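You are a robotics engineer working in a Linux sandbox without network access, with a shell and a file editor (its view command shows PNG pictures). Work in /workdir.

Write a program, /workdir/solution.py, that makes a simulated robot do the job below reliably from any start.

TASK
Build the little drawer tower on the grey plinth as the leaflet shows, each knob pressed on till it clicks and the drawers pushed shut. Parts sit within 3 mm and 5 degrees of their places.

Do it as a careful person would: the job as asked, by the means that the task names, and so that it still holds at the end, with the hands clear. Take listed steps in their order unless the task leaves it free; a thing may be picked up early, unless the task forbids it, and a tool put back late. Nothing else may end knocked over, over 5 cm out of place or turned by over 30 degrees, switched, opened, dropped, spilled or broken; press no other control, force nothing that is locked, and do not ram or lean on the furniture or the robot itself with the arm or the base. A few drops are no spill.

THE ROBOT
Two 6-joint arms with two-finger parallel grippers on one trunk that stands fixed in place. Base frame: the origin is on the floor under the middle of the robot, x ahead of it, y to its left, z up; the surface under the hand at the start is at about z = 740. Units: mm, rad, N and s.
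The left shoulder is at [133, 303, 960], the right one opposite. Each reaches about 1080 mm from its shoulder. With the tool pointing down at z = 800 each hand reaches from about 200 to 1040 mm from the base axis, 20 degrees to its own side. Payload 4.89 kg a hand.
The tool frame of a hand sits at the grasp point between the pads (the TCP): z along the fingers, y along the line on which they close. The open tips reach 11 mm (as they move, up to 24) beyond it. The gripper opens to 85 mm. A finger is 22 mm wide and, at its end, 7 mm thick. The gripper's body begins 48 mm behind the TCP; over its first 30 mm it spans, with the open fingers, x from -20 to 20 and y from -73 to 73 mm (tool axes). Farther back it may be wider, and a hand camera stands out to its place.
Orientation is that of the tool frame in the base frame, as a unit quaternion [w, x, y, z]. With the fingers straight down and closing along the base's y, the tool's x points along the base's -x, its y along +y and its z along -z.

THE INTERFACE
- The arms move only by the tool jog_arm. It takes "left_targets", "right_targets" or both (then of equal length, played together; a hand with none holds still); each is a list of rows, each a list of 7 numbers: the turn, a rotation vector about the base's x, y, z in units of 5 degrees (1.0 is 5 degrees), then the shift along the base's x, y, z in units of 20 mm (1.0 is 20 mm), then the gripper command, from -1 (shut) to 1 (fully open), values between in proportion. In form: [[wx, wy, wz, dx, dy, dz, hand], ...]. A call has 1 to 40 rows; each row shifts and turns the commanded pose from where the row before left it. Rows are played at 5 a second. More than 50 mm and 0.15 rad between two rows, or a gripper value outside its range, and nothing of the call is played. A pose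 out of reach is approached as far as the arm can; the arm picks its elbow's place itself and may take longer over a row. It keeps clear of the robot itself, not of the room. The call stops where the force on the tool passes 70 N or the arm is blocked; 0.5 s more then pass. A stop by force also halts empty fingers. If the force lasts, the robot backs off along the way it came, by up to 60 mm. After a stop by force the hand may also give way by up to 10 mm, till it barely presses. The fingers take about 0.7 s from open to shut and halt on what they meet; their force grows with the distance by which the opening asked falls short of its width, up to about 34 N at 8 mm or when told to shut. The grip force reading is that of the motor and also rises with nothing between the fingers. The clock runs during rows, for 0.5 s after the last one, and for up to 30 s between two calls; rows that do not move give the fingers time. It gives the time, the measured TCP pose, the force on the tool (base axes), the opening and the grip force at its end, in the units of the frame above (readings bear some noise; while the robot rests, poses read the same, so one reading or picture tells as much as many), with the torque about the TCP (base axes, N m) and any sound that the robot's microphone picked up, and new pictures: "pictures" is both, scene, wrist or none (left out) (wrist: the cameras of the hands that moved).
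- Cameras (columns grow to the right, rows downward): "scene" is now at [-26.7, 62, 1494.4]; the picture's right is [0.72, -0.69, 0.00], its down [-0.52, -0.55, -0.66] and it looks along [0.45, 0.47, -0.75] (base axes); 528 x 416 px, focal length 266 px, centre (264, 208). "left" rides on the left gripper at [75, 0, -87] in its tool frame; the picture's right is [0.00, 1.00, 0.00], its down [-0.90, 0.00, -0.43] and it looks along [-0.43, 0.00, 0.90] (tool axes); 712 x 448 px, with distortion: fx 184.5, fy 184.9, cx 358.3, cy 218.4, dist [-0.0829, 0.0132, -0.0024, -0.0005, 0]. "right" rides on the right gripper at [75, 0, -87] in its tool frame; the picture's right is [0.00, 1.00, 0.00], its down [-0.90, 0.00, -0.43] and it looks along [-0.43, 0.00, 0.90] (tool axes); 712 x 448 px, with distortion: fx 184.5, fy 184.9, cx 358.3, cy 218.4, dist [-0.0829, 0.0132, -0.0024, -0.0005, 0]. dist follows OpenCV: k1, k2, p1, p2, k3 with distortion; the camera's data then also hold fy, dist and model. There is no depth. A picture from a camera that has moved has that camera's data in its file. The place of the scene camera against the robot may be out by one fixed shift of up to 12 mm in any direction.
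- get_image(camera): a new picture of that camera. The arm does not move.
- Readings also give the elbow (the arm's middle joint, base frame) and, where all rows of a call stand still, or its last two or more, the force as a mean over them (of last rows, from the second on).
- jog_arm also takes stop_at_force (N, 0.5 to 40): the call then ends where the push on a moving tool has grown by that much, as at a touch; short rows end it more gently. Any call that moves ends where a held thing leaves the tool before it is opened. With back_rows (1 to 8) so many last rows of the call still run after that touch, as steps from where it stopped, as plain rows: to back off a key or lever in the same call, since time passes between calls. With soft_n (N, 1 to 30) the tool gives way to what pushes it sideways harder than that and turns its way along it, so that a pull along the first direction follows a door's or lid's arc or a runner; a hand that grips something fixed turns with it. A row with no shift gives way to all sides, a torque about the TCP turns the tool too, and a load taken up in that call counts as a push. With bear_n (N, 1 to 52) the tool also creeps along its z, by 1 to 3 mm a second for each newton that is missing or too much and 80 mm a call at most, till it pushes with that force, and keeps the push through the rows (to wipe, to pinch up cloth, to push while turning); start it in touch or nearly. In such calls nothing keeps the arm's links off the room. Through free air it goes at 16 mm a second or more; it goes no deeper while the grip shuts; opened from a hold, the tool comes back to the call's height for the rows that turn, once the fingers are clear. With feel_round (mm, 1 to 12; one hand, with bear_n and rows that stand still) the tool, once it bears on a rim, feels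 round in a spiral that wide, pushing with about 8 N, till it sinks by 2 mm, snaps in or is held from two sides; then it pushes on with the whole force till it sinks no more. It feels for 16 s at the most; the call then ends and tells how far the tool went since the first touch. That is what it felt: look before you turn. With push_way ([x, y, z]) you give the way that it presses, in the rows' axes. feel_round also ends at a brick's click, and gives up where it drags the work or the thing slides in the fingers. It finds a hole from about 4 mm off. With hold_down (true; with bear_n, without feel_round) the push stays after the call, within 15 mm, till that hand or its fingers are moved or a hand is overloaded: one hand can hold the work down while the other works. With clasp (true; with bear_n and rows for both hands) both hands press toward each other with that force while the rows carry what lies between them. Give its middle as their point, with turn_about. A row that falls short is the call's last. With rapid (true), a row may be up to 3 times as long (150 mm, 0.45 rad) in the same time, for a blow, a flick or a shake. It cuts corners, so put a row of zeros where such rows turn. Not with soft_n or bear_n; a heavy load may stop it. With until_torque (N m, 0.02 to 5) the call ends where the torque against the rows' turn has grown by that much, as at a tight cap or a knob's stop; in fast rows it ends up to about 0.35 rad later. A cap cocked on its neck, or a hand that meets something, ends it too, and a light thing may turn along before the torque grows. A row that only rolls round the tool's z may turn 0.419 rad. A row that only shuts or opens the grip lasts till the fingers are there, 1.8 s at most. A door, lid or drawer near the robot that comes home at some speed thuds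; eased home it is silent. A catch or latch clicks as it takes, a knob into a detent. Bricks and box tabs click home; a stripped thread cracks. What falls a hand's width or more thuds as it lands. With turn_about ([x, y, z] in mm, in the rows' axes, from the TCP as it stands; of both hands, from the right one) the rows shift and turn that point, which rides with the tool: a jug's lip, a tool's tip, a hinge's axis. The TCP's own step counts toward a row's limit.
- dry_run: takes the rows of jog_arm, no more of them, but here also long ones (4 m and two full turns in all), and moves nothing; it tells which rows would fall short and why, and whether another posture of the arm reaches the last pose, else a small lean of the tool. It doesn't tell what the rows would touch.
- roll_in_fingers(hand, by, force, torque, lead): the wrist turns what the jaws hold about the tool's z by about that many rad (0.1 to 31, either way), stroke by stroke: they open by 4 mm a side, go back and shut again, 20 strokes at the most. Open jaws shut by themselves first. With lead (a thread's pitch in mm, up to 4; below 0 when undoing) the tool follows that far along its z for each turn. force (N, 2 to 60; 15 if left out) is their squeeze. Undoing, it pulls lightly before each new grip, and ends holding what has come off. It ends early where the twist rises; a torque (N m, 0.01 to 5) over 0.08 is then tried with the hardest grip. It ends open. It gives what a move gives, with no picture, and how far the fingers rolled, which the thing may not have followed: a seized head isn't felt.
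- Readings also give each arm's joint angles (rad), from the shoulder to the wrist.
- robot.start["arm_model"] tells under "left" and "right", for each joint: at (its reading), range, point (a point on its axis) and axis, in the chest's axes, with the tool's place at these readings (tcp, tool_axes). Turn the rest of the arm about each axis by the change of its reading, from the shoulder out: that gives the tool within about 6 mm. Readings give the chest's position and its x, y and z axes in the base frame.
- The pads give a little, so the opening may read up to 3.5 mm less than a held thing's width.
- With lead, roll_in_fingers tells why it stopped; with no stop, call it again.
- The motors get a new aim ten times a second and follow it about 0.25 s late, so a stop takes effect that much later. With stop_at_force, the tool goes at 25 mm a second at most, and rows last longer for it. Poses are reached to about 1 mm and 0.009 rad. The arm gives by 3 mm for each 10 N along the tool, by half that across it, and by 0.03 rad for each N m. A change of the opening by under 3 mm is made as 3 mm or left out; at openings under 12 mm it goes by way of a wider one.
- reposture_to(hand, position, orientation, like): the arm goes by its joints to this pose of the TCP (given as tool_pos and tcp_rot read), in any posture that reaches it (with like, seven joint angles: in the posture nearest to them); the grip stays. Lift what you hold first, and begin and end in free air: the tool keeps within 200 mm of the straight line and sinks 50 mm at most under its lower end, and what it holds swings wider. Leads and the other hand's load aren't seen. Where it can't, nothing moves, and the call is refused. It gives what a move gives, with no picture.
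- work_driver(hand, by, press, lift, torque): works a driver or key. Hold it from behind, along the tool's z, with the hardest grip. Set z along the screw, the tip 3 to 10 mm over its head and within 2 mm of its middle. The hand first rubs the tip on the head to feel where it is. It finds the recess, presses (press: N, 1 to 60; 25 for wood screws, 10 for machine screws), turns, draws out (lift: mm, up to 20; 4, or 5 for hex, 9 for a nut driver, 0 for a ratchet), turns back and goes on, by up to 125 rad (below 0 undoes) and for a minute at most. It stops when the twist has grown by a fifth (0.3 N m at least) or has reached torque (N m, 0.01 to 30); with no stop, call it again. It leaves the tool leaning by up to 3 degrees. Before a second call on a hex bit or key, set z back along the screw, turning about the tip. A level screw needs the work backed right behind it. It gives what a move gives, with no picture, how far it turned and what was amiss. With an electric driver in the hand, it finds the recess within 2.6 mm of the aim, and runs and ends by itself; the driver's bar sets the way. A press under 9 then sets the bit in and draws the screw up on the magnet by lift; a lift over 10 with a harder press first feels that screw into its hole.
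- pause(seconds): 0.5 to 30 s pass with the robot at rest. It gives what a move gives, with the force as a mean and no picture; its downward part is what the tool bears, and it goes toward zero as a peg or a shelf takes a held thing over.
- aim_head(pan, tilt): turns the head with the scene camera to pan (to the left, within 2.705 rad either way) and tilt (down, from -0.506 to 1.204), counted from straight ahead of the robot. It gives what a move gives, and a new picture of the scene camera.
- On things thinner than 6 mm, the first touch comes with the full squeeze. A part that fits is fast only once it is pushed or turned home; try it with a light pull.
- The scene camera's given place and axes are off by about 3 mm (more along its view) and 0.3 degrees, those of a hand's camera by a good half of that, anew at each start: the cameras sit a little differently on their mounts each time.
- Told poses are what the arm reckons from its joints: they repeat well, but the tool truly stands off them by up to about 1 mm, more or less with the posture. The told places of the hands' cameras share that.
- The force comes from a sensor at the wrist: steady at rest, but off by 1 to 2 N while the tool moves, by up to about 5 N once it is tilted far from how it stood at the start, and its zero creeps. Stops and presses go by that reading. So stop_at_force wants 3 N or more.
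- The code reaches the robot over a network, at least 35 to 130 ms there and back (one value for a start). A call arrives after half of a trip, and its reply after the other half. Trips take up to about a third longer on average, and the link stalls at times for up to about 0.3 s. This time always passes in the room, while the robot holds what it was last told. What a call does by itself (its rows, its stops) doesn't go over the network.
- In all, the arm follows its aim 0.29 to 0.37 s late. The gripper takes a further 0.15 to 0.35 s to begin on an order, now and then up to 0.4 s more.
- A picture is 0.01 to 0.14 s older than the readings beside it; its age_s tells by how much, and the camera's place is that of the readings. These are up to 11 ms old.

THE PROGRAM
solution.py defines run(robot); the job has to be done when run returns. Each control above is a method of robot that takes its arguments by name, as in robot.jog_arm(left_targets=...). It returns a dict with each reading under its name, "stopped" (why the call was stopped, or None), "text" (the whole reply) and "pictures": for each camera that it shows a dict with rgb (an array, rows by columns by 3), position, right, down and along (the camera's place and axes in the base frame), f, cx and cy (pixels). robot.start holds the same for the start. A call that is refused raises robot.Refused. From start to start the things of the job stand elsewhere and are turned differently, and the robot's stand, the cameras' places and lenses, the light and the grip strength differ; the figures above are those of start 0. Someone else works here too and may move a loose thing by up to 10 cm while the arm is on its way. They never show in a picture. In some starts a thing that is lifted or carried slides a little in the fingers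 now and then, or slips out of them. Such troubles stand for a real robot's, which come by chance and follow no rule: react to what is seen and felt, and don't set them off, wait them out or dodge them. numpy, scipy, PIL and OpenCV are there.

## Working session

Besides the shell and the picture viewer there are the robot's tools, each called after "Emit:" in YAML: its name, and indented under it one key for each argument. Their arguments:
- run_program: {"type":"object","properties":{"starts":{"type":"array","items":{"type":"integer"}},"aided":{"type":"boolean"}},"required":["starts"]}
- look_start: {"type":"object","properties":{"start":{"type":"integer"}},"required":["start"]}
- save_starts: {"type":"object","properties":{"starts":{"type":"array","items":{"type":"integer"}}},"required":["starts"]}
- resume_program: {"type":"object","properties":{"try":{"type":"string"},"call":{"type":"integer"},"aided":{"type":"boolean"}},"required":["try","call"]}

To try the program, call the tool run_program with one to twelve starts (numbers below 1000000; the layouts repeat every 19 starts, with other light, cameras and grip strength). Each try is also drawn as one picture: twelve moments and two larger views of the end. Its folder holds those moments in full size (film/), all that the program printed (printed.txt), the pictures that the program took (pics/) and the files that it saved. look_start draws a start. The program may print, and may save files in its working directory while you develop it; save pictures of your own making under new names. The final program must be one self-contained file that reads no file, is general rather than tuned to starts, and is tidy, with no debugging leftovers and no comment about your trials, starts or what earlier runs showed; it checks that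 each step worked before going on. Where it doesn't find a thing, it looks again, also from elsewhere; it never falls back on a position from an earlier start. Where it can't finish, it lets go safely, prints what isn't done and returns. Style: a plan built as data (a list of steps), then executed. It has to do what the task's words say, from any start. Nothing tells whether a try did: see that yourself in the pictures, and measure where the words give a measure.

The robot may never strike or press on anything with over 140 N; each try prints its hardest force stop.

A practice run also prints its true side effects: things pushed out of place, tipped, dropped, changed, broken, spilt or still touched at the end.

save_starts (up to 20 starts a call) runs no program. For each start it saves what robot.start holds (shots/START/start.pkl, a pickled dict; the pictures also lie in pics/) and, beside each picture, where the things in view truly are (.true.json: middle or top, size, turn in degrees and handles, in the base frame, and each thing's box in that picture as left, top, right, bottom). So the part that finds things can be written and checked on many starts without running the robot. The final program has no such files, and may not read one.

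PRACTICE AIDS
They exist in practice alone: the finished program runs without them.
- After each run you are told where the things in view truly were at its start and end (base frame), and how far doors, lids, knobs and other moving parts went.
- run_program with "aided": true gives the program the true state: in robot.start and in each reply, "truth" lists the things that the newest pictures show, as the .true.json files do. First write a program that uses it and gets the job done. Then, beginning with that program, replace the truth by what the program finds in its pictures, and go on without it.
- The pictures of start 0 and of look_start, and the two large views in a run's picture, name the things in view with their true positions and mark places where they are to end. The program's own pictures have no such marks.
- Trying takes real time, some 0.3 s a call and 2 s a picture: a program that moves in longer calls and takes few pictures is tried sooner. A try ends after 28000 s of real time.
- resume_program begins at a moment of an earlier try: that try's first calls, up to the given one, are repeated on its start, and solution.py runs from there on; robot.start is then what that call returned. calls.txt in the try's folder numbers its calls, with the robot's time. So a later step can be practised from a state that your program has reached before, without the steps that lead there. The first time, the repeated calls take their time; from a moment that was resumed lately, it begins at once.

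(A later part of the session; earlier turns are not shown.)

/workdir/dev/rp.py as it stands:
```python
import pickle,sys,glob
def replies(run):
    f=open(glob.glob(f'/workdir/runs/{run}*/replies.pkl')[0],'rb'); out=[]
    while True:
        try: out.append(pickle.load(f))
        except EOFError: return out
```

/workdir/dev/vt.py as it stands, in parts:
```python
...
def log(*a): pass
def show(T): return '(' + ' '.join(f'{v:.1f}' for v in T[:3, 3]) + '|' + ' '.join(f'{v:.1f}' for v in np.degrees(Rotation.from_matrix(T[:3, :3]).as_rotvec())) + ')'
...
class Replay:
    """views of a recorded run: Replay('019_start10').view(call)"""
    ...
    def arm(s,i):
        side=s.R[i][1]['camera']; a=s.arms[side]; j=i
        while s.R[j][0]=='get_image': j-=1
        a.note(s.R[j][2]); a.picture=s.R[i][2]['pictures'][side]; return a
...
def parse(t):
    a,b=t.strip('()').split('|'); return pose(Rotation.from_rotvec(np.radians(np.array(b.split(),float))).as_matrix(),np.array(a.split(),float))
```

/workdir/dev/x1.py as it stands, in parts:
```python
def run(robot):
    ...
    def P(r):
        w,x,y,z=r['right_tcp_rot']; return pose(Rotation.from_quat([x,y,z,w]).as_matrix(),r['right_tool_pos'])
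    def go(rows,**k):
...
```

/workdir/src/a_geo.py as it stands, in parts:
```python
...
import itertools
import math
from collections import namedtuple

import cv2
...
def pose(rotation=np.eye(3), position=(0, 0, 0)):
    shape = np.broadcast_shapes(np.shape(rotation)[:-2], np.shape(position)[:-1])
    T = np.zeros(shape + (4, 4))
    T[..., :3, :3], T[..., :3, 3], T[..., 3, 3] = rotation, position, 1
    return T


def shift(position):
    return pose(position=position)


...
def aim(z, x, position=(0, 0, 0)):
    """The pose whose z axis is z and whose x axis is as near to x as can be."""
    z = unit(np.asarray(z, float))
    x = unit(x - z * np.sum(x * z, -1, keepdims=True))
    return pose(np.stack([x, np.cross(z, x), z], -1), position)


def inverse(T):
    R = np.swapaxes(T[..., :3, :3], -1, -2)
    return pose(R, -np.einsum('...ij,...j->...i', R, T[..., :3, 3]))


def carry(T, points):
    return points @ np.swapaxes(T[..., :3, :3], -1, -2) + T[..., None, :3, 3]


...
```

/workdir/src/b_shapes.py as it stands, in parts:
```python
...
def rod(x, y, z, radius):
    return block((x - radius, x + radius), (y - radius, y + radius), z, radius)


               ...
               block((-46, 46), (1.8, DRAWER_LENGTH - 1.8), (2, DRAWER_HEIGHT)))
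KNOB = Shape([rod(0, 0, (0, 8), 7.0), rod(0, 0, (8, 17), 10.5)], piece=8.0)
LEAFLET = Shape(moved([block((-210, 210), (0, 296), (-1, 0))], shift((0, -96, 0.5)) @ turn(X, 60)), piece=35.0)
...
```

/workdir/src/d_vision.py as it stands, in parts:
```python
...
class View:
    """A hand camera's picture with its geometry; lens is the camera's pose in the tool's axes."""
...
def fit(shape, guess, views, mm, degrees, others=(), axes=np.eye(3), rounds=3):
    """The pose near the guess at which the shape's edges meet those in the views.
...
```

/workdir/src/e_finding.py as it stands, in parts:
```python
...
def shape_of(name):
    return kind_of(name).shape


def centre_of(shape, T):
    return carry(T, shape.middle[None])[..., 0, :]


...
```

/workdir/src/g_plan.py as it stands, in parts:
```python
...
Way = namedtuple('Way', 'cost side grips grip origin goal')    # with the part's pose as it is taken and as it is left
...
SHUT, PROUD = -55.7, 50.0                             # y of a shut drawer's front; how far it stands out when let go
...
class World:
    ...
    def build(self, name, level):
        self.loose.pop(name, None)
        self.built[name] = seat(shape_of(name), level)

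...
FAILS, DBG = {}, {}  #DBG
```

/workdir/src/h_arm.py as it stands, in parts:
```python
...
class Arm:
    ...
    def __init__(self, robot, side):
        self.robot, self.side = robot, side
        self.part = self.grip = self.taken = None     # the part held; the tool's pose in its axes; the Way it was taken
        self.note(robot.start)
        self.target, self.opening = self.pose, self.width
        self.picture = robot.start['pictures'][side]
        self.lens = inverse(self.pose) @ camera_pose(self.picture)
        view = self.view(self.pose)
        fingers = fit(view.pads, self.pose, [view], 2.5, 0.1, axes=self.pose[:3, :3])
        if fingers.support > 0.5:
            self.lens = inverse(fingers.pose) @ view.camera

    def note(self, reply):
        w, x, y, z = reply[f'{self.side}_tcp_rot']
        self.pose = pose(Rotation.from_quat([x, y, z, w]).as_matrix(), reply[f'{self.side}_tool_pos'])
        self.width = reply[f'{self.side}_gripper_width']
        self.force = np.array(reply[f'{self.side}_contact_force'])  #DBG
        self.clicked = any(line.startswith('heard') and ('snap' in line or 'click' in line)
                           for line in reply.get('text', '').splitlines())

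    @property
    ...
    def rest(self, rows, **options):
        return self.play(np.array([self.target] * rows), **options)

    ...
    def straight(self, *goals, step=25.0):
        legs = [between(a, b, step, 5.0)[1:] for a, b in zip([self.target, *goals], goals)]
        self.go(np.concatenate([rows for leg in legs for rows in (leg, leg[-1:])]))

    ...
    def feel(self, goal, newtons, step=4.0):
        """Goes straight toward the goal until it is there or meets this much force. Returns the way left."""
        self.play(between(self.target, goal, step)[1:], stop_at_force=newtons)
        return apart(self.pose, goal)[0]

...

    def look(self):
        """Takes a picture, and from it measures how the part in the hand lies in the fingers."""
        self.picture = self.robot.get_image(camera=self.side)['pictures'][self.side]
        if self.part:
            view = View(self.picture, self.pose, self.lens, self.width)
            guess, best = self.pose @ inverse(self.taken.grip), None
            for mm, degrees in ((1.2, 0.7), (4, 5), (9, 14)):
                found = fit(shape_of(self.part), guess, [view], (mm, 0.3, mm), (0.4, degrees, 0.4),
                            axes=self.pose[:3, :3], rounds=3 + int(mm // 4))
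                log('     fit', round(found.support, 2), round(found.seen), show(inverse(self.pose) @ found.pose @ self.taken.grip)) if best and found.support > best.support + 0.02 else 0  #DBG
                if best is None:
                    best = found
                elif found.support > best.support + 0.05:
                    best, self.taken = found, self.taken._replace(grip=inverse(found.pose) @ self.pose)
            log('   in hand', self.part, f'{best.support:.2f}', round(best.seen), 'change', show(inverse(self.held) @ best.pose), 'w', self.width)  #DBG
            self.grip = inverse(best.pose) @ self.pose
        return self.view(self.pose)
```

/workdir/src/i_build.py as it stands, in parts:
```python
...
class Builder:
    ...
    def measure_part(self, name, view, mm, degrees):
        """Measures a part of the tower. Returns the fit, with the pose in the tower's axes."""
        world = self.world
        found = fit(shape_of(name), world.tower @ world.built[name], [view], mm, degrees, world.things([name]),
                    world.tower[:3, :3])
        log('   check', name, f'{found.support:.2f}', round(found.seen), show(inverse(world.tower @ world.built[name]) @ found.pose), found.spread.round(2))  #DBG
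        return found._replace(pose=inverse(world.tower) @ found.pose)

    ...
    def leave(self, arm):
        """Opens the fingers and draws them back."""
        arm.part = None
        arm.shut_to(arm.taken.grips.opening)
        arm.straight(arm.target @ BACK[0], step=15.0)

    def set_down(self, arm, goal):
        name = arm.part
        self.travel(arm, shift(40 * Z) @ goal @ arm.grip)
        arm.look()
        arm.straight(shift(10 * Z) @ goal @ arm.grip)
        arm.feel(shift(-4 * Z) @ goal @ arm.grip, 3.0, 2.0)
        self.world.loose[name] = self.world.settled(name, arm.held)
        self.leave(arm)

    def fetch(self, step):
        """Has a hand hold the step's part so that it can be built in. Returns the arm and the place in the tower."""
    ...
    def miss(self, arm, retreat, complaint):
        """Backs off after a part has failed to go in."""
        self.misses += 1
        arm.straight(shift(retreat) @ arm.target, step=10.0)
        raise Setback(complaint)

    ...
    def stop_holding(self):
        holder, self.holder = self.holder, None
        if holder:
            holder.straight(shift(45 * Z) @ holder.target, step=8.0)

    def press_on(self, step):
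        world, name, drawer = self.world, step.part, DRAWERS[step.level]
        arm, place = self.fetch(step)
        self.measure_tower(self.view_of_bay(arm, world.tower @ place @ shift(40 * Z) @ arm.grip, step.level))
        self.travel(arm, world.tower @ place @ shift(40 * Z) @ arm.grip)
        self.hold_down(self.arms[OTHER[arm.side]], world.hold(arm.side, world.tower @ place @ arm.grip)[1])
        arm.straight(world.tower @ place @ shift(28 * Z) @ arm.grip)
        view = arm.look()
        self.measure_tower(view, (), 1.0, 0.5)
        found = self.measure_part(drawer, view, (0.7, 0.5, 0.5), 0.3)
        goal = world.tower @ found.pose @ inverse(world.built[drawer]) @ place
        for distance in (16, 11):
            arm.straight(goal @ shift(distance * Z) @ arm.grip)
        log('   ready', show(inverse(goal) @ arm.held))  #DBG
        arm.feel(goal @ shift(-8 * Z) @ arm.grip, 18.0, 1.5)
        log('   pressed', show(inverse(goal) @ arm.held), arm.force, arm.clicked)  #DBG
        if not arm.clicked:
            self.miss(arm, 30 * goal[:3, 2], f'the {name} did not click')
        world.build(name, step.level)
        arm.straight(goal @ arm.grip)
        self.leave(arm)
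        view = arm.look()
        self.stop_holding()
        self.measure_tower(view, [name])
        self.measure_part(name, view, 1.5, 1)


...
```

View /workdir/runs/019_start17/film.png

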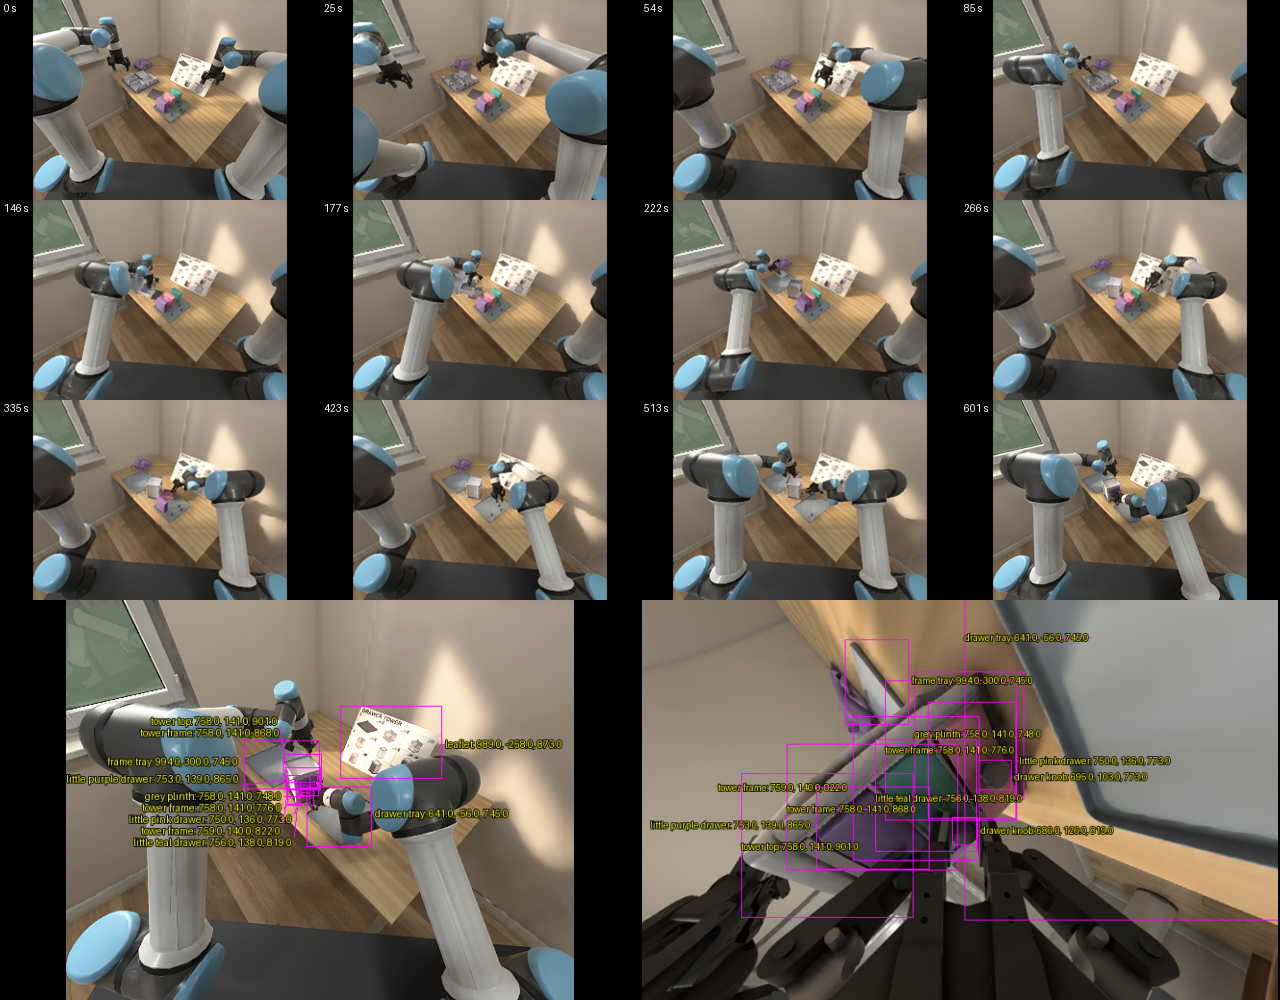

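```bash
cd /workdir/dev; python - <<'EOF'
from vt import *
R=replies('019_start17')
for i in (226,227,228,229,241,242,243,255,256,257,258,260,261):
    n,kw,r=R[i]
    t=[(x['name'][-8:],x['centre'],x['yaw'],x['tilt']) for x in r.get('truth') or [] if 'teal' in x['name'] or 'knob' in x['name'] and x['centre'][2]>800]
    print(i,r.get('right_tool_pos'),r.get('right_contact_force'),t)
print(R[256][2]['text'][-300:])
EOF
```

```text
226 [768.9, 8.8, 828.6] [-0.4, -0.9, -0.6] [('l drawer', [792.0, 110.0, 819.0], -10.0, 90), ('wer knob', [776.0, 29.0, 820.0], 4.0, 92)]
227 [769.4, 14.1, 828.1] [-0.2, -0.5, -0.3] [('l drawer', [792.0, 110.0, 819.0], -10.0, 90), ('wer knob', [776.0, 34.0, 820.0], 4.0, 92)]
228 [771.9, 23.9, 827.4] [-0.5, -1.6, 0.2] [('l drawer', [792.0, 111.0, 819.0], -10.0, 90), ('wer knob', [779.0, 44.0, 819.0], 2.0, 93)]
229 [766.7, -5.8, 827.7] [-0.1, 0.2, -0.7] [('l drawer', [792.0, 111.0, 819.0], -10.0, 90), ('wer knob', [773.0, 14.0, 820.0], 4.0, 93)]
241 [768.7, 15.4, 826.6] [0.2, -0.5, -0.3] [('l drawer', [793.0, 111.0, 819.0], -10.0, 90), ('wer knob', [778.0, 35.0, 820.0], -1.0, 90)]
242 [771.3, 25.2, 826.2] [0.0, -0.2, 0.2] [('l drawer', [793.0, 111.0, 819.0], -10.0, 90), ('wer knob', [781.0, 44.0, 820.0], -2.0, 90)]
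243 [765.5, -4.7, 827.0] [0.0, 0.6, 0.2] [('l drawer', [792.0, 111.0, 819.0], -10.0, 90), ('wer knob', [775.0, 15.0, 821.0], -1.0, 90)]
255 [769.0, 15.7, 826.2] [0.2, -0.7, -0.4] [('l drawer', [792.0, 111.0, 819.0], -10.0, 90), ('wer knob', [779.0, 35.0, 820.0], -1.0, 90)]
256 [772.9, 29.0, 826.1] [-4.2, -13.3, -2.1] [('l drawer', [793.0, 111.0, 820.0], -10.0, 90), ('wer knob', [782.0, 48.0, 820.0], -2.0, 90)]
257 [768.4, 4.8, 826.4] [2.3, -0.3, -1.2] [('l drawer', [788.0, 88.0, 820.0], -10.0, 90), ('wer knob', [778.0, 24.0, 820.0], -1.0, 90)]
258 [767.7, -0.5, 826.5] [0.6, 1.2, -1.3] [('l drawer', [788.0, 83.0, 820.0], -10.0, 90), ('wer knob', [777.0, 19.0, 820.0], -2.0, 90)]
260 [768.3, -0.6, 825.5] [0.7, 0.1, 0.8] [('l drawer', [788.0, 83.0, 820.0], -9.0, 90), ('wer knob', [778.0, 19.0, 819.0], -2.0, 90)]
261 [675.4, 114.5, 824.3] [-2.5, -1.2, -1.0] [('l drawer', [755.0, 142.0, 819.0], -61.0, 90), ('wer knob', [685.0, 134.0, 818.0], -39.0, 72)]
ngles: [0.255, 1.021, 0.0, 1.553, 3.585, 1.045, -1.218]
right_elbow: [409.0, -322.1, 1181.8]
right joints allow a turn about the tool's z of: [4.189, -1.745]
chest position: [-0.9, -0.4, 960.0]
chest axes: [[1.0, 0.0, 0.001], [0.0, 1.0, 0.0004], [-0.001, -0.0004, 1.0]]
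head pan, tilt: [0.082, 0.806]
```

```bash
cd /workdir; cat > dev/ed.py <<'EOF'
def sub(f,a,b,n=1):
    f='/workdir/'+f; s=open(f).read(); assert a in s,(f,a); open(f,'w').write(s.replace(a,b) if n==0 else s.replace(a,b,n))
def between_(f,a,b,new):
    f='/workdir/'+f; s=open(f).read(); i=s.index(a); j=s.index(b,i) if b else len(s); open(f,'w').write(s[:i]+new+s[j:])
EOF
cd dev; python - <<'EOF'
from ed import *
between_('src/h_arm.py','    def look(self):',None,'''    def look(self):
        self.picture = self.robot.get_image(camera=self.side)['pictures'][self.side]
        if self.part:
            self.gauge()
        return self.view(self.pose)

    def gauge(self):
        """Measures how the part lies in the fingers: much as it was taken, unless the picture shows that it slid."""
        shape, view = shape_of(self.part), View(self.picture, self.pose, self.lens, self.width)
        guess = self.pose @ inverse(self.taken.grip)
        axes = aim(self.pose[:3, 1], centre_of(shape, guess) - view.eye)[:3, :3]
        shows = 0.05 if shape is KNOB else 1.0        # the picture tells neither a knob's distance nor its lean
        best, *others = (fit(shape, guess, [view], (mm * shows, mm, 0.08), (0.1, 0.1, degrees * shows), (), axes, rounds)
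                         for mm, degrees, rounds in ((0.7, 0.2, 3), (4, 5, 4), (9, 14, 6)))
        for found in others:
            slide = np.abs(carry(found.pose, shape.corners) - carry(best.pose, shape.corners)).max()
            if found.support > best.support + (0.05 if slide > 2 else 0.12):
                log('   SLID', f'{best.support:.2f} {found.support:.2f}', show(inverse(self.pose) @ found.pose @ self.taken.grip))  #DBG
                best, self.taken = found, self.taken._replace(grip=inverse(found.pose) @ self.pose)
        log('   in hand', self.part, f'{best.support:.2f}', [round(float(f.support), 2) for f in others], round(best.seen), 'off', show(self.taken.grip @ inverse(self.pose) @ best.pose), 'w', self.width)  #DBG
        self.grip = inverse(best.pose) @ self.pose
''')
sub('src/h_arm.py',"""        self.clicked = any(line.startswith('heard') and ('snap' in line or 'click' in line)
                           for line in reply.get('text', '').splitlines())
""","""        self.clicked |= bool(re.search('^heard.*(snap|click)', reply.get('text', ''), re.MULTILINE))
""")
sub('src/h_arm.py',"        self.note(robot.start)","        self.clicked = False                          # whether a click was heard since this was last cleared\n        self.note(robot.start)")
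sub('src/a_geo.py','import math\n','import math\nimport re\n')
sub('src/b_shapes.py','rod(0, 0, (0, 8), 7.0), rod(0, 0, (8, 17), 10.5)]','rod(0, 0, (0, 9), 7.0), rod(0, 0, (9, 16), 10.25)]')
between_('src/i_build.py',"        arm.feel(goal @ shift(-8 * Z) @ arm.grip, 18.0, 1.5)","        self.leave(arm)\n        view = arm.look()\n        self.stop_holding()","""        arm.clicked = False
        arm.feel(goal @ shift(-9 * Z) @ arm.grip, 18.0, 1.5)
        log('   pressed', show(inverse(goal) @ arm.held), arm.force, arm.clicked)  #DBG
        if not arm.clicked:
            arm.rest(5, bear_n=22, feel_round=4, push_way=(-goal[:3, 2]).tolist())
            log('   felt round', show(inverse(goal) @ arm.held), arm.force, arm.clicked)  #DBG
        if not arm.clicked:
            arm.straight(goal @ shift(20 * Z) @ arm.grip, step=5.0)
            if SHUT - self.measure_part(drawer, arm.look(), (0.7, 12, 0.5), 0.3).pose[1, 3] < 8:
                self.miss(arm, 20 * goal[:3, 2], f'the {name} did not go onto its stud')
            arm.feel(goal @ shift(-12 * Z) @ arm.grip, 28.0, 1.5)       # the drawer came along, so the knob is half on
        world.build(name, step.level)
""")
EOF
python - <<'EOF'
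from vt import *
import vt
vt.log=print
for run,sets in (('019_start10',[('frame 1','(50.2 0.4 45.9|127.3 -127.3 0.0)',(39,41,43)),('teal drawer','(46.9 23.1 48.7|-105.4 105.4 36.3)',(110,112,114,120,122)),('pink drawer','(-46.9 25.9 42.3|-110.4 110.4 29.6)',(142,144,146)),('purple drawer','(46.9 23.1 48.7|-105.4 105.4 36.3)',(166,168,170,176,178)),('knob 1','(-9.4 0.0 27.5|166.3 0.0 68.9)',(200,202,210,218,224,238,256,258,265))]),):
    P=Replay(run)
    for name,g,pics in sets:
        for i in pics:
            a=P.arm(i); a.part=name; a.grip=parse(g); a.taken=Way(0,0,0,a.grip,0,0); t=time.time(); a.gauge()
        print(time.time()-t)
EOF
```

```text
   SLID 0.24 0.59 (-4.5 0.0 3.6|0.0 14.4 0.1)
   in hand frame 1 0.59 [0.59, 0.37] 90 off (0.0 -0.0 -0.0|-0.0 0.0 -0.0) w 2.9
   SLID 0.23 0.65 (-5.2 0.0 3.9|0.0 14.8 0.1)
   in hand frame 1 0.65 [0.65, 0.66] 90 off (0.0 -0.0 0.0|0.0 -0.0 -0.0) w 2.9
   SLID 0.24 0.40 (1.4 0.1 1.3|0.0 3.2 0.1)
   in hand frame 1 0.40 [0.4, 0.4] 89 off (0.0 0.0 0.0|0.0 -0.0 0.0) w 2.9
0.12411022186279297
   in hand teal drawer 0.70 [0.7, 0.7] 53 off (-0.1 -0.1 0.5|-0.2 -0.0 -0.1) w 2.9
   in hand teal drawer 0.60 [0.63, 0.63] 53 off (-0.0 0.0 0.7|-0.2 -0.0 -0.0) w 2.9
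   in hand teal drawer 0.61 [0.61, 0.65] 53 off (0.0 0.0 0.6|-0.1 -0.0 0.0) w 2.9
   in hand teal drawer 0.58 [0.62, 0.62] 53 off (-0.0 0.1 0.5|-0.2 -0.0 -0.0) w 2.9
   in hand teal drawer 0.63 [0.63, 0.63] 53 off (0.0 0.0 0.6|-0.1 -0.0 0.0) w 2.9
0.06287074089050293
   in hand pink drawer 0.59 [0.59, 0.59] 56 off (-0.0 -0.5 -0.1|0.1 0.0 -0.0) w 2.9
   in hand pink drawer 0.42 [0.46, 0.46] 56 off (-0.1 0.1 -0.1|0.2 0.0 -0.0) w 2.9
   in hand pink drawer 0.59 [0.6, 0.6] 56 off (-0.1 -0.3 -0.2|0.4 -0.0 -0.1) w 2.9
0.0610203742980957
   in hand purple drawer 0.69 [0.68, 0.68] 53 off (-0.1 -0.5 1.3|-0.1 0.1 -0.0) w 2.9
   in hand purple drawer 0.59 [0.61, 0.61] 53 off (-0.1 -0.6 1.5|-0.4 0.0 -0.0) w 2.9
   in hand purple drawer 0.59 [0.65, 0.65] 53 off (0.0 -0.1 1.3|-0.1 0.0 0.0) w 2.9
   in hand purple drawer 0.60 [0.62, 0.62] 52 off (-0.0 0.4 1.0|-0.3 -0.0 -0.0) w 2.9
   in hand purple drawer 0.58 [0.62, 0.62] 53 off (-0.0 -0.1 1.3|-0.2 0.0 -0.0) w 2.9
0.07078170776367188
   in hand knob 1 0.92 [0.92, 0.92] 6 off (-0.0 -0.0 -0.0|-0.0 -0.0 0.0) w 20.8
   in hand knob 1 0.93 [0.93, 0.94] 6 off (0.1 0.0 0.0|-0.0 -0.0 0.0) w 20.8
   in hand knob 1 0.67 [0.66, 0.66] 6 off (0.7 0.0 0.1|-0.0 -0.0 0.0) w 20.8
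   in hand knob 1 0.92 [0.91, 0.92] 6 off (0.1 0.0 0.0|-0.0 -0.0 0.0) w 20.8
   in hand knob 1 0.69 [0.68, 0.7] 6 off (0.5 -0.0 0.1|-0.0 -0.0 0.0) w 20.8
   in hand knob 1 0.73 [0.74, 0.75] 6 off (0.7 0.0 0.1|-0.0 -0.0 0.0) w 20.8
   in hand knob 1 0.86 [0.87, 0.87] 6 off (-0.2 -0.0 -0.0|0.0 -0.0 0.0) w 20.8
   in hand knob 1 0.94 [0.93, 0.94] 6 off (-0.0 -0.0 -0.0|0.0 -0.0 0.0) w 20.8
   in hand knob 1 0.67 [0.69, 0.7] 6 off (0.1 -0.0 0.0|0.0 -0.0 0.0) w 20.8
0.022127151489257812
```

```bash
cd /workdir; ls; ls src dev runs | head -100; wc -l src/*.py
```

```text
data
dev
lay.py
pics
runs
shots
solution.py
src
start0
dev:
an.py
base.py
dbg.py
dims.py
e1.py
e2.py
ed.py
kin.py
maps.py
meas.py
mk.py
mkx.py
rp.py
sheet.py
t0.py
t1.py
t2.py
t3.py
t4.py
t5.py
t6.py
t7.py
t8.py
vt.py
x1.py

runs:
002_start1
003_start1
004_start1
005_start1
006_start1
007_start1
008_start1
009_start1
010_start1
011_start1
012_start0
012_start1
012_start2
012_start3
012_start4
012_start5
012_start6
012_start7
012_start8
012_start9
013_start10
013_start11
013_start12
013_start13
013_start14
013_start15
013_start16
013_start17
013_start18
013_start7
013_start8
014_start10
015_start10
016_start10
017_start10
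018_start10
019_start10
019_start17

src:
a_geo.py
b_shapes.py
c_robot.py
d_vision.py
e_finding.py
f_room.py
g_plan.py
h_arm.py
i_build.py
   85 src/a_geo.py
  169 src/b_shapes.py
   71 src/c_robot.py
  251 src/d_vision.py
  129 src/e_finding.py
  153 src/f_room.py
  338 src/g_plan.py
  139 src/h_arm.py
  401 src/i_build.py
 1736 total
```

```bash
cd /workdir; cat src/a_geo.py src/b_shapes.py src/c_robot.py
```

```text
"""Builds the little drawer tower on the grey plinth as the leaflet shows.

The parts are found by matching their edges in the hand cameras' pictures. Arms, grasps and paths are chosen by a
small planner. The job itself is the list PLAN; each step is checked and, if need be, done again.
Lengths are in mm; poses are 4 x 4 matrices in the robot's base frame unless a name says otherwise.
"""
import functools
import itertools
import math
import re
from collections import namedtuple

import cv2
import numpy as np
from scipy.sparse.csgraph import dijkstra
from scipy.spatial import Delaunay
from scipy.spatial.transform import Rotation

# ---------------------------------------------------------------- poses

X, Y, Z = np.eye(3)


def unit(v):
    return v / np.maximum(np.linalg.norm(v, axis=-1, keepdims=True), 1e-9)


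def pose(rotation=np.eye(3), position=(0, 0, 0)):
    shape = np.broadcast_shapes(np.shape(rotation)[:-2], np.shape(position)[:-1])
    T = np.zeros(shape + (4, 4))
    T[..., :3, :3], T[..., :3, 3], T[..., 3, 3] = rotation, position, 1
    return T


def shift(position):
    return pose(position=position)


def turn(axis, degrees):
    return pose(Rotation.from_rotvec(np.multiply.outer(np.radians(degrees), axis)).as_matrix())


def aim(z, x, position=(0, 0, 0)):
    """The pose whose z axis is z and whose x axis is as near to x as can be."""
    z = unit(np.asarray(z, float))
    x = unit(x - z * np.sum(x * z, -1, keepdims=True))
    return pose(np.stack([x, np.cross(z, x), z], -1), position)


def inverse(T):
    R = np.swapaxes(T[..., :3, :3], -1, -2)
    return pose(R, -np.einsum('...ij,...j->...i', R, T[..., :3, 3]))


def carry(T, points):
    return points @ np.swapaxes(T[..., :3, :3], -1, -2) + T[..., None, :3, 3]


def twist(A, B):
    """The turn (a rotation vector) and the shift that take A to B."""
    R = B[..., :3, :3] @ np.swapaxes(A[..., :3, :3], -1, -2)
    return Rotation.from_matrix(R).as_rotvec(), B[..., :3, 3] - A[..., :3, 3]


def apart(A, B):
    """How far two poses differ, in mm and in degrees."""
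    w, d = twist(A, B)
    return np.linalg.norm(d, axis=-1), np.degrees(np.linalg.norm(w, axis=-1))


def between(A, B, step=10.0, degrees=3.0):
    """Poses on the straight way from A to B."""
    (w, d), (length, angle) = twist(A, B), apart(A, B)
    s = np.linspace(0, 1, 2 + int(max(length / step, angle / degrees)))[:, None]
    return pose(Rotation.from_rotvec(s * w).as_matrix() @ A[:3, :3], A[:3, 3] + s * d)


def heading(degrees):
    a = np.radians(degrees)
    return np.stack([np.cos(a), np.sin(a), 0 * a], -1)


def bearing(v):
    return math.degrees(math.atan2(v[1], v[0]))


# ---------------------------------------------------------------- shapes

Solid = namedtuple('Solid', 'pose half radius')       # a prism along its z with rounded corners
ALONG = {'x': np.array([Y, Z, X]).T, 'y': np.array([Z, X, Y]).T, 'z': np.eye(3)}


def block(x, y, z, radius=0.0, along='z'):
    low, high = np.sort([x, y, z]).T
    return Solid(pose(ALONG[along], (low + high) / 2), ALONG[along].T @ (high - low) / 2, radius)


def rod(x, y, z, radius):
    return block((x - radius, x + radius), (y - radius, y + radius), z, radius)


def moved(solids, T):
    return [s._replace(pose=T @ s.pose) for s in solids]


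def outline(solid, piece):
    """A solid's edges in short pieces: points, the normals of the two faces that meet there, and the rounding."""
    (a, b, c), r = solid.half, solid.radius
    spots = (np.arange(5) + 0.5) / 5
    pieces = []

    def line(start, end, n1, n2, rounding):
        length = np.linalg.norm(end - start)
        count = round(length / piece + 0.2)
        for s in (np.arange(count)[:, None] + spots) / max(count, 1):
            pieces.append(np.broadcast_arrays(start + s[:, None] * (end - start), n1, n2, rounding))

    for quarter in range(4):
        u, v = heading(90 * quarter), heading(90 * quarter + 90)
        corner = (u + v) * (a - r, b - r, 0)
        line(corner - c * Z, corner + c * Z, u, v, r)
        for end in (-Z, Z):
            rim = corner + r * u + c * end
            line(rim, rim - 2 * v * (corner @ v), u, end, 0.0)
            count = round(r / 5.5 + 0.1)
            for s in (np.arange(count)[:, None] + spots) / max(count, 1):
                out = heading(90 * (quarter + s))
                pieces.append(np.broadcast_arrays(corner + r * out + c * end, out, end, 0.0))
    points, n1, n2, rounding = np.moveaxis(np.reshape(pieces, (-1, 4, 5, 3)), 1, 0)
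    R = solid.pose[:3, :3]
    return carry(solid.pose, points), n1 @ R.T, n2 @ R.T, rounding[..., :1]


def inside(solid, points):
    beyond = np.abs((points - solid.pose[:3, 3]) @ solid.pose[:3, :3]) - solid.half
    return (beyond[..., 2] < 0) & (np.linalg.norm(np.maximum(beyond[..., :2] + solid.radius, 0), axis=-1)
                                   <= solid.radius)


class Shape:
    """A union of solids, the first of them less a hollow, with the edges that a camera can see on it."""

    def __init__(self, solids, hollow=None, piece=14.0):
        self.solids, self.hollow = solids, hollow
        prisms = solids + [hollow] * bool(hollow)
        slabs = np.array([X, Y, Z, unit(X + Y), unit(X - Y)])
        self.normals = np.array([slabs @ s.pose[:3, :3].T for s in prisms])
        self.middles = np.einsum('mkj,mj->mk', self.normals, [s.pose[:3, 3] for s in prisms])
        self.reach = np.array([np.abs(slabs) @ s.half - [0, 0, 0, 0.42 * s.radius, 0.42 * s.radius] for s in prisms])
        corners = np.array(list(itertools.product((-1, 1), repeat=3)))
        points = np.vstack([carry(s.pose, corners * s.half) for s in solids])
        self.middle, self.half = (points.max(0) + points.min(0)) / 2, np.ptp(points, axis=0) / 2
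        self.corners = self.middle + corners * self.half
        outlines = [outline(s, piece) for s in solids]
        if hollow:
            outlines.append(outline(hollow, piece))
        points, n1, n2, rounding = map(np.concatenate, zip(*outlines))
        signs = np.array([(1, 1), (1, -1), (-1, 1), (-1, -1)])
        filled = np.array([self.holds(points + 0.3 * (a * n1 + b * n2)).mean(1) > 0.5 for a, b in signs]).T
        rounded, count = rounding[:, 0, 0] > 0, filled.sum(1)
        self.groove = (count == 3) & ~rounded
        outward = np.where(self.groove[:, None], signs[filled.argmin(1)], -signs[filled.argmax(1)])
        outward[rounded] = 1
        under, over = (self.holds(points + (rounding + d) * unit(n1 + n2)).mean(1) > 0.5 for d in (-0.4, 0.4))
        keep = np.where(rounded, under & ~over, count % 2 == 1)
        self.edges = [e[keep] for e in (points, n1 * outward[:, None, :1], n2 * outward[:, None, 1:], rounding)]
        self.groove = self.groove[keep]

    def holds(self, points):
        within = [inside(s, points) for s in self.solids]
        if self.hollow:
            within[0] &= ~inside(self.hollow, points)
        return np.any(within, 0)

    def hides(self, eye, points, margin=-0.15):
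        """Whether the shape lies between the eye and the points (all in the shape's axes)."""
        normals, reach = self.normals.reshape(-1, 3).T, self.reach + margin
        if self.hollow:
            reach[-1] = self.reach[-1] + abs(margin)
        rate = ((points - eye) @ normals).astype(np.float32)
        rate[rate == 0] = 1e-6
        middle = (self.middles.ravel() - eye @ normals).astype(np.float32) / rate
        half = reach.ravel().astype(np.float32) / np.abs(rate)
        split = points.shape[:-1] + reach.shape
        enter = np.maximum((middle - half).reshape(split).max(-1), 0)
        leave = np.minimum((middle + half).reshape(split).min(-1), 1)
        hit = enter < leave
        if self.hollow:
            hit[..., 0] &= (enter[..., -1] > enter[..., 0]) | (leave[..., -1] < leave[..., 0])
        return hit[..., :len(self.solids)].any(-1)

    def seen_from(self, eye):
        """The edges as they show from the eye: points, directions, outward normals, and which of them show."""
        points, n1, n2, rounding = self.edges
        view = unit(eye - points)
        f1, f2 = np.sum(n1 * view, -1, keepdims=True), np.sum(n2 * view, -1, keepdims=True)
        skyline = f1 * f2 < 0
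        out = unit(np.where(skyline & (rounding > 0), np.abs(f2) * n1 + np.abs(f1) * n2, n1 + n2))
        points = points + rounding * out
        shows = (skyline & ~self.groove[:, None, None] | (f1 > 0) & (f2 > 0) & (rounding <= 2.5))[..., 0]
        shows[shows] = ~self.hides(eye, (points + (0.3 + 0.09 * rounding) * out)[shows])
        return points, np.cross(n1, n2), out, shows


class Stack:
    """Shapes with their poses, seen as one."""

    def __init__(self, parts):
        self.parts = parts
        self.corners = np.vstack([carry(T, shape.corners) for shape, T in parts])
        self.middle, self.half = (self.corners.max(0) + self.corners.min(0)) / 2, np.ptp(self.corners, axis=0) / 2
        self.groove = np.concatenate([shape.groove for shape, _ in parts])

    def hides(self, eye, points, margin=-0.15):
        return np.any([shape.hides(carry(inverse(T), eye[None])[0], carry(inverse(T), points), margin)
                       for shape, T in self.parts], 0)

    def seen_from(self, eye):
        pieces = []
        for shape, T in self.parts:
            points, along, out, shows = shape.seen_from(carry(inverse(T), eye[None])[0])
            points, along, out = carry(T, points), along @ T[:3, :3].T, out @ T[:3, :3].T
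            for other, where in self.parts:
                if where is not T and shows.any():
                    ends = carry(inverse(where), np.vstack([eye, (points + 0.5 * out)[shows]]))
                    shows[shows] = ~other.hides(ends[0], ends[1:])
            pieces.append((points, along, out, shows))
        return tuple(map(np.concatenate, zip(*pieces)))


# Sizes of the things. A thing's x runs to its right, y to its back, z up.
DESK_HEIGHT, TRAY_FLOOR = 740.0, 4.0
POSTS = list(itertools.product((-56.0, 56.0), (-52.0, 52.0)))
PLINTH_HEIGHT, STOREY, FLOOR, PEG = 10.0, 46.0, 2.2, 7.0
DRAWER_LENGTH, DRAWER_HEIGHT, STUD = 112.0, 40.8, 7.0

PLINTH = Shape([block((-63, 63), (-60, 60), (0, PLINTH_HEIGHT), 3.0)] + [rod(x, y, (10, 15), 2.6) for x, y in POSTS])
FRAME = Shape([block((-51.7, 51.7), (-58.3, 59), (0, 45.7))]
              + [rod(x, y, z, radius) for x, y in POSTS for z, radius in (((0, 45.7), 7.0), ((45.7, 53), 2.7))],
              block((-48.8, 48.8), (-58.3, 56), (FLOOR, 45.7)))
TOP = Shape([block((-63.9, 63.9), (-61, 61), (10.5, 26.5), 8.0)] + [rod(x, y, (0, 10.5), 7.0) for x, y in POSTS]
            + [block((-47, 47), (56 * s, 58.5 * s), (0, 10.5)) for s in (-1, 1)],
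            block((-61.1, 61.1), (-58.2, 58.2), (13, 26.5), 5.2))
DRAWER = Shape([block((-47.8, 47.8), (0, DRAWER_LENGTH), (0, DRAWER_HEIGHT), 2.5),
                block((-2.8, 2.8), (-STUD, 0), (17.6, 23.2), 2.8, 'y')],
               block((-46, 46), (1.8, DRAWER_LENGTH - 1.8), (2, DRAWER_HEIGHT)))
KNOB = Shape([rod(0, 0, (0, 9), 7.0), rod(0, 0, (9, 16), 10.25)], piece=8.0)
LEAFLET = Shape(moved([block((-210, 210), (0, 296), (-1, 0))], shift((0, -96, 0.5)) @ turn(X, 60)), piece=35.0)


def tray(width, depth):
    x, y = np.array([-0.5, 0.5]) * width, np.array([-0.5, 0.5]) * depth
    return Shape([block(x, y, (0, 11), 12.0)], block(x * (1 - 6 / width), y * (1 - 6 / depth), (4, 11), 9.0), 25.0)


# ---------------------------------------------------------------- the robot's build

UPPER_ARM, FOREARM, OFFSET, WRIST, HAND = 425.0, 392.0, 134.0, 100.0, 242.0
MOUNT = np.array([60.0, 420.0, 960.0])                # of the left arm; the right one is its mirror image
MIRROR = {'left': np.array([1.0, 1.0, 1.0]), 'right': np.array([1.0, -1.0, 1.0])}
LENS = np.array([75.0, 0.0, -87.0])                   # the hand camera in the tool's axes
FULL_OPENING = 85.0


def joints_for(side, T):
    """Joint angles for tool poses (NaN where out of reach), with the elbow up."""
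    z, x = T[..., :3, 2] * MIRROR[side], T[..., :3, 0] * MIRROR[side]
    d = T[..., :3, 3] * MIRROR[side] - HAND * z - MOUNT
    with np.errstate(invalid='ignore'):
        pan = np.arctan2(d[..., 1], d[..., 0]) + np.arcsin(OFFSET / np.hypot(d[..., 0], d[..., 1]))
        ahead = heading(np.degrees(pan))
        pitch = np.arctan2(-np.sum(z * ahead, -1), -z[..., 2])
        out, up = np.sum(d * ahead, -1) - WRIST * np.cos(pitch), d[..., 2] + WRIST * np.sin(pitch)
        elbow = np.arccos((out ** 2 + up ** 2 - UPPER_ARM ** 2 - FOREARM ** 2) / (2 * UPPER_ARM * FOREARM))
        lift = np.arctan2(out, up) - np.arctan2(FOREARM * np.sin(elbow), UPPER_ARM + FOREARM * np.cos(elbow))
        swing = np.arccos(np.clip(-np.sum(z * np.cross(Z, ahead), -1), -1, 1))
    link = ahead * np.cos(pitch)[..., None] - Z * np.sin(pitch)[..., None]
    roll = np.arctan2(np.sum(np.cross(z, link) * x, -1), -np.sum(link * x, -1))
    return np.stack([-pan, lift, elbow, lift + elbow - pitch, swing, roll], -1)


def posture(side, q):
    """The tool's pose and the arm's corners (shoulder, elbow twice, wrist three times) for joint angles."""
    pan, lift, elbow, bend, swing, roll = np.moveaxis(q, -1, 0)[..., None]
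    ahead = heading(np.degrees(-pan[..., 0]))
    across, pitch = np.cross(Z, ahead), lift + elbow - bend

    def lean(angle):
        return ahead * np.sin(angle) + Z * np.cos(angle)

    link = lean(pitch + math.pi / 2)
    corners = np.cumsum([MOUNT - 138 * across, UPPER_ARM * lean(lift), 131 * across, FOREARM * lean(lift + elbow),
                         -127 * across, WRIST * link], 0)
    z = -across * np.cos(swing) - lean(pitch) * np.sin(swing)
    x = -link * np.cos(roll) + np.cross(z, link) * np.sin(roll)
    m = MIRROR[side]
    return aim(z * m, x * m, (corners[-1] + HAND * z) * m), np.moveaxis(corners, 0, -2) * m


def fingertip(opening):
    """How far the tips reach beyond the TCP; the fingers swing on links."""
    return math.sqrt(57.5 ** 2 - (opening / 2 - 5.6) ** 2) - 33.0


@functools.lru_cache(64)
def pads(opening):
    """The two fingertips as a camera sees them: a dark pad on a lighter holder each."""
    tip = fingertip(opening) + 0.35
    return Shape([block((-10.8, 10.8), (s * (opening / 2 + inner), s * (opening / 2 + outer)), (tip - 37.2, tip))
                  for s in (-1, 1) for inner, outer in ((0.15, 1.45), (1.85, 6.85))], piece=7.0)


@functools.lru_cache(64)
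def hand_balls(opening):
    """The hand as balls (x, y, z, radius) in the tool's axes: the fingers, and the rest with the camera."""
    tip, half = fingertip(opening), opening / 2
    fingers = [(x, s * (half + 3.7), tip - back, 5.5) for s in (-1, 1) for x in (-7, 7) for back in (4, 14, 24)]
    rest = [(0, 0, -105, 42), (0, 0, -145, 42), (0, 0, -190, 42), (45, 0, -100, 22), (72, 0, -92, 24)]
    for s in (-1, 1):
        rest += [(x, s * (half + 8), tip - 43, 11) for x in (-10, 10)]
        rest += [(0, s * (half + 10), tip - 30, 12), (0, s * (half + 22), tip - 49, 15),
                 (0, s * (half / 2 + 10), -52, 22), (0, s * (half / 2 + 38), -57, 17),
                 (0, s * 54, -76, 20), (0, s * 20, -76, 26)]
    return np.array(fingers, float), np.array(rest, float)
```

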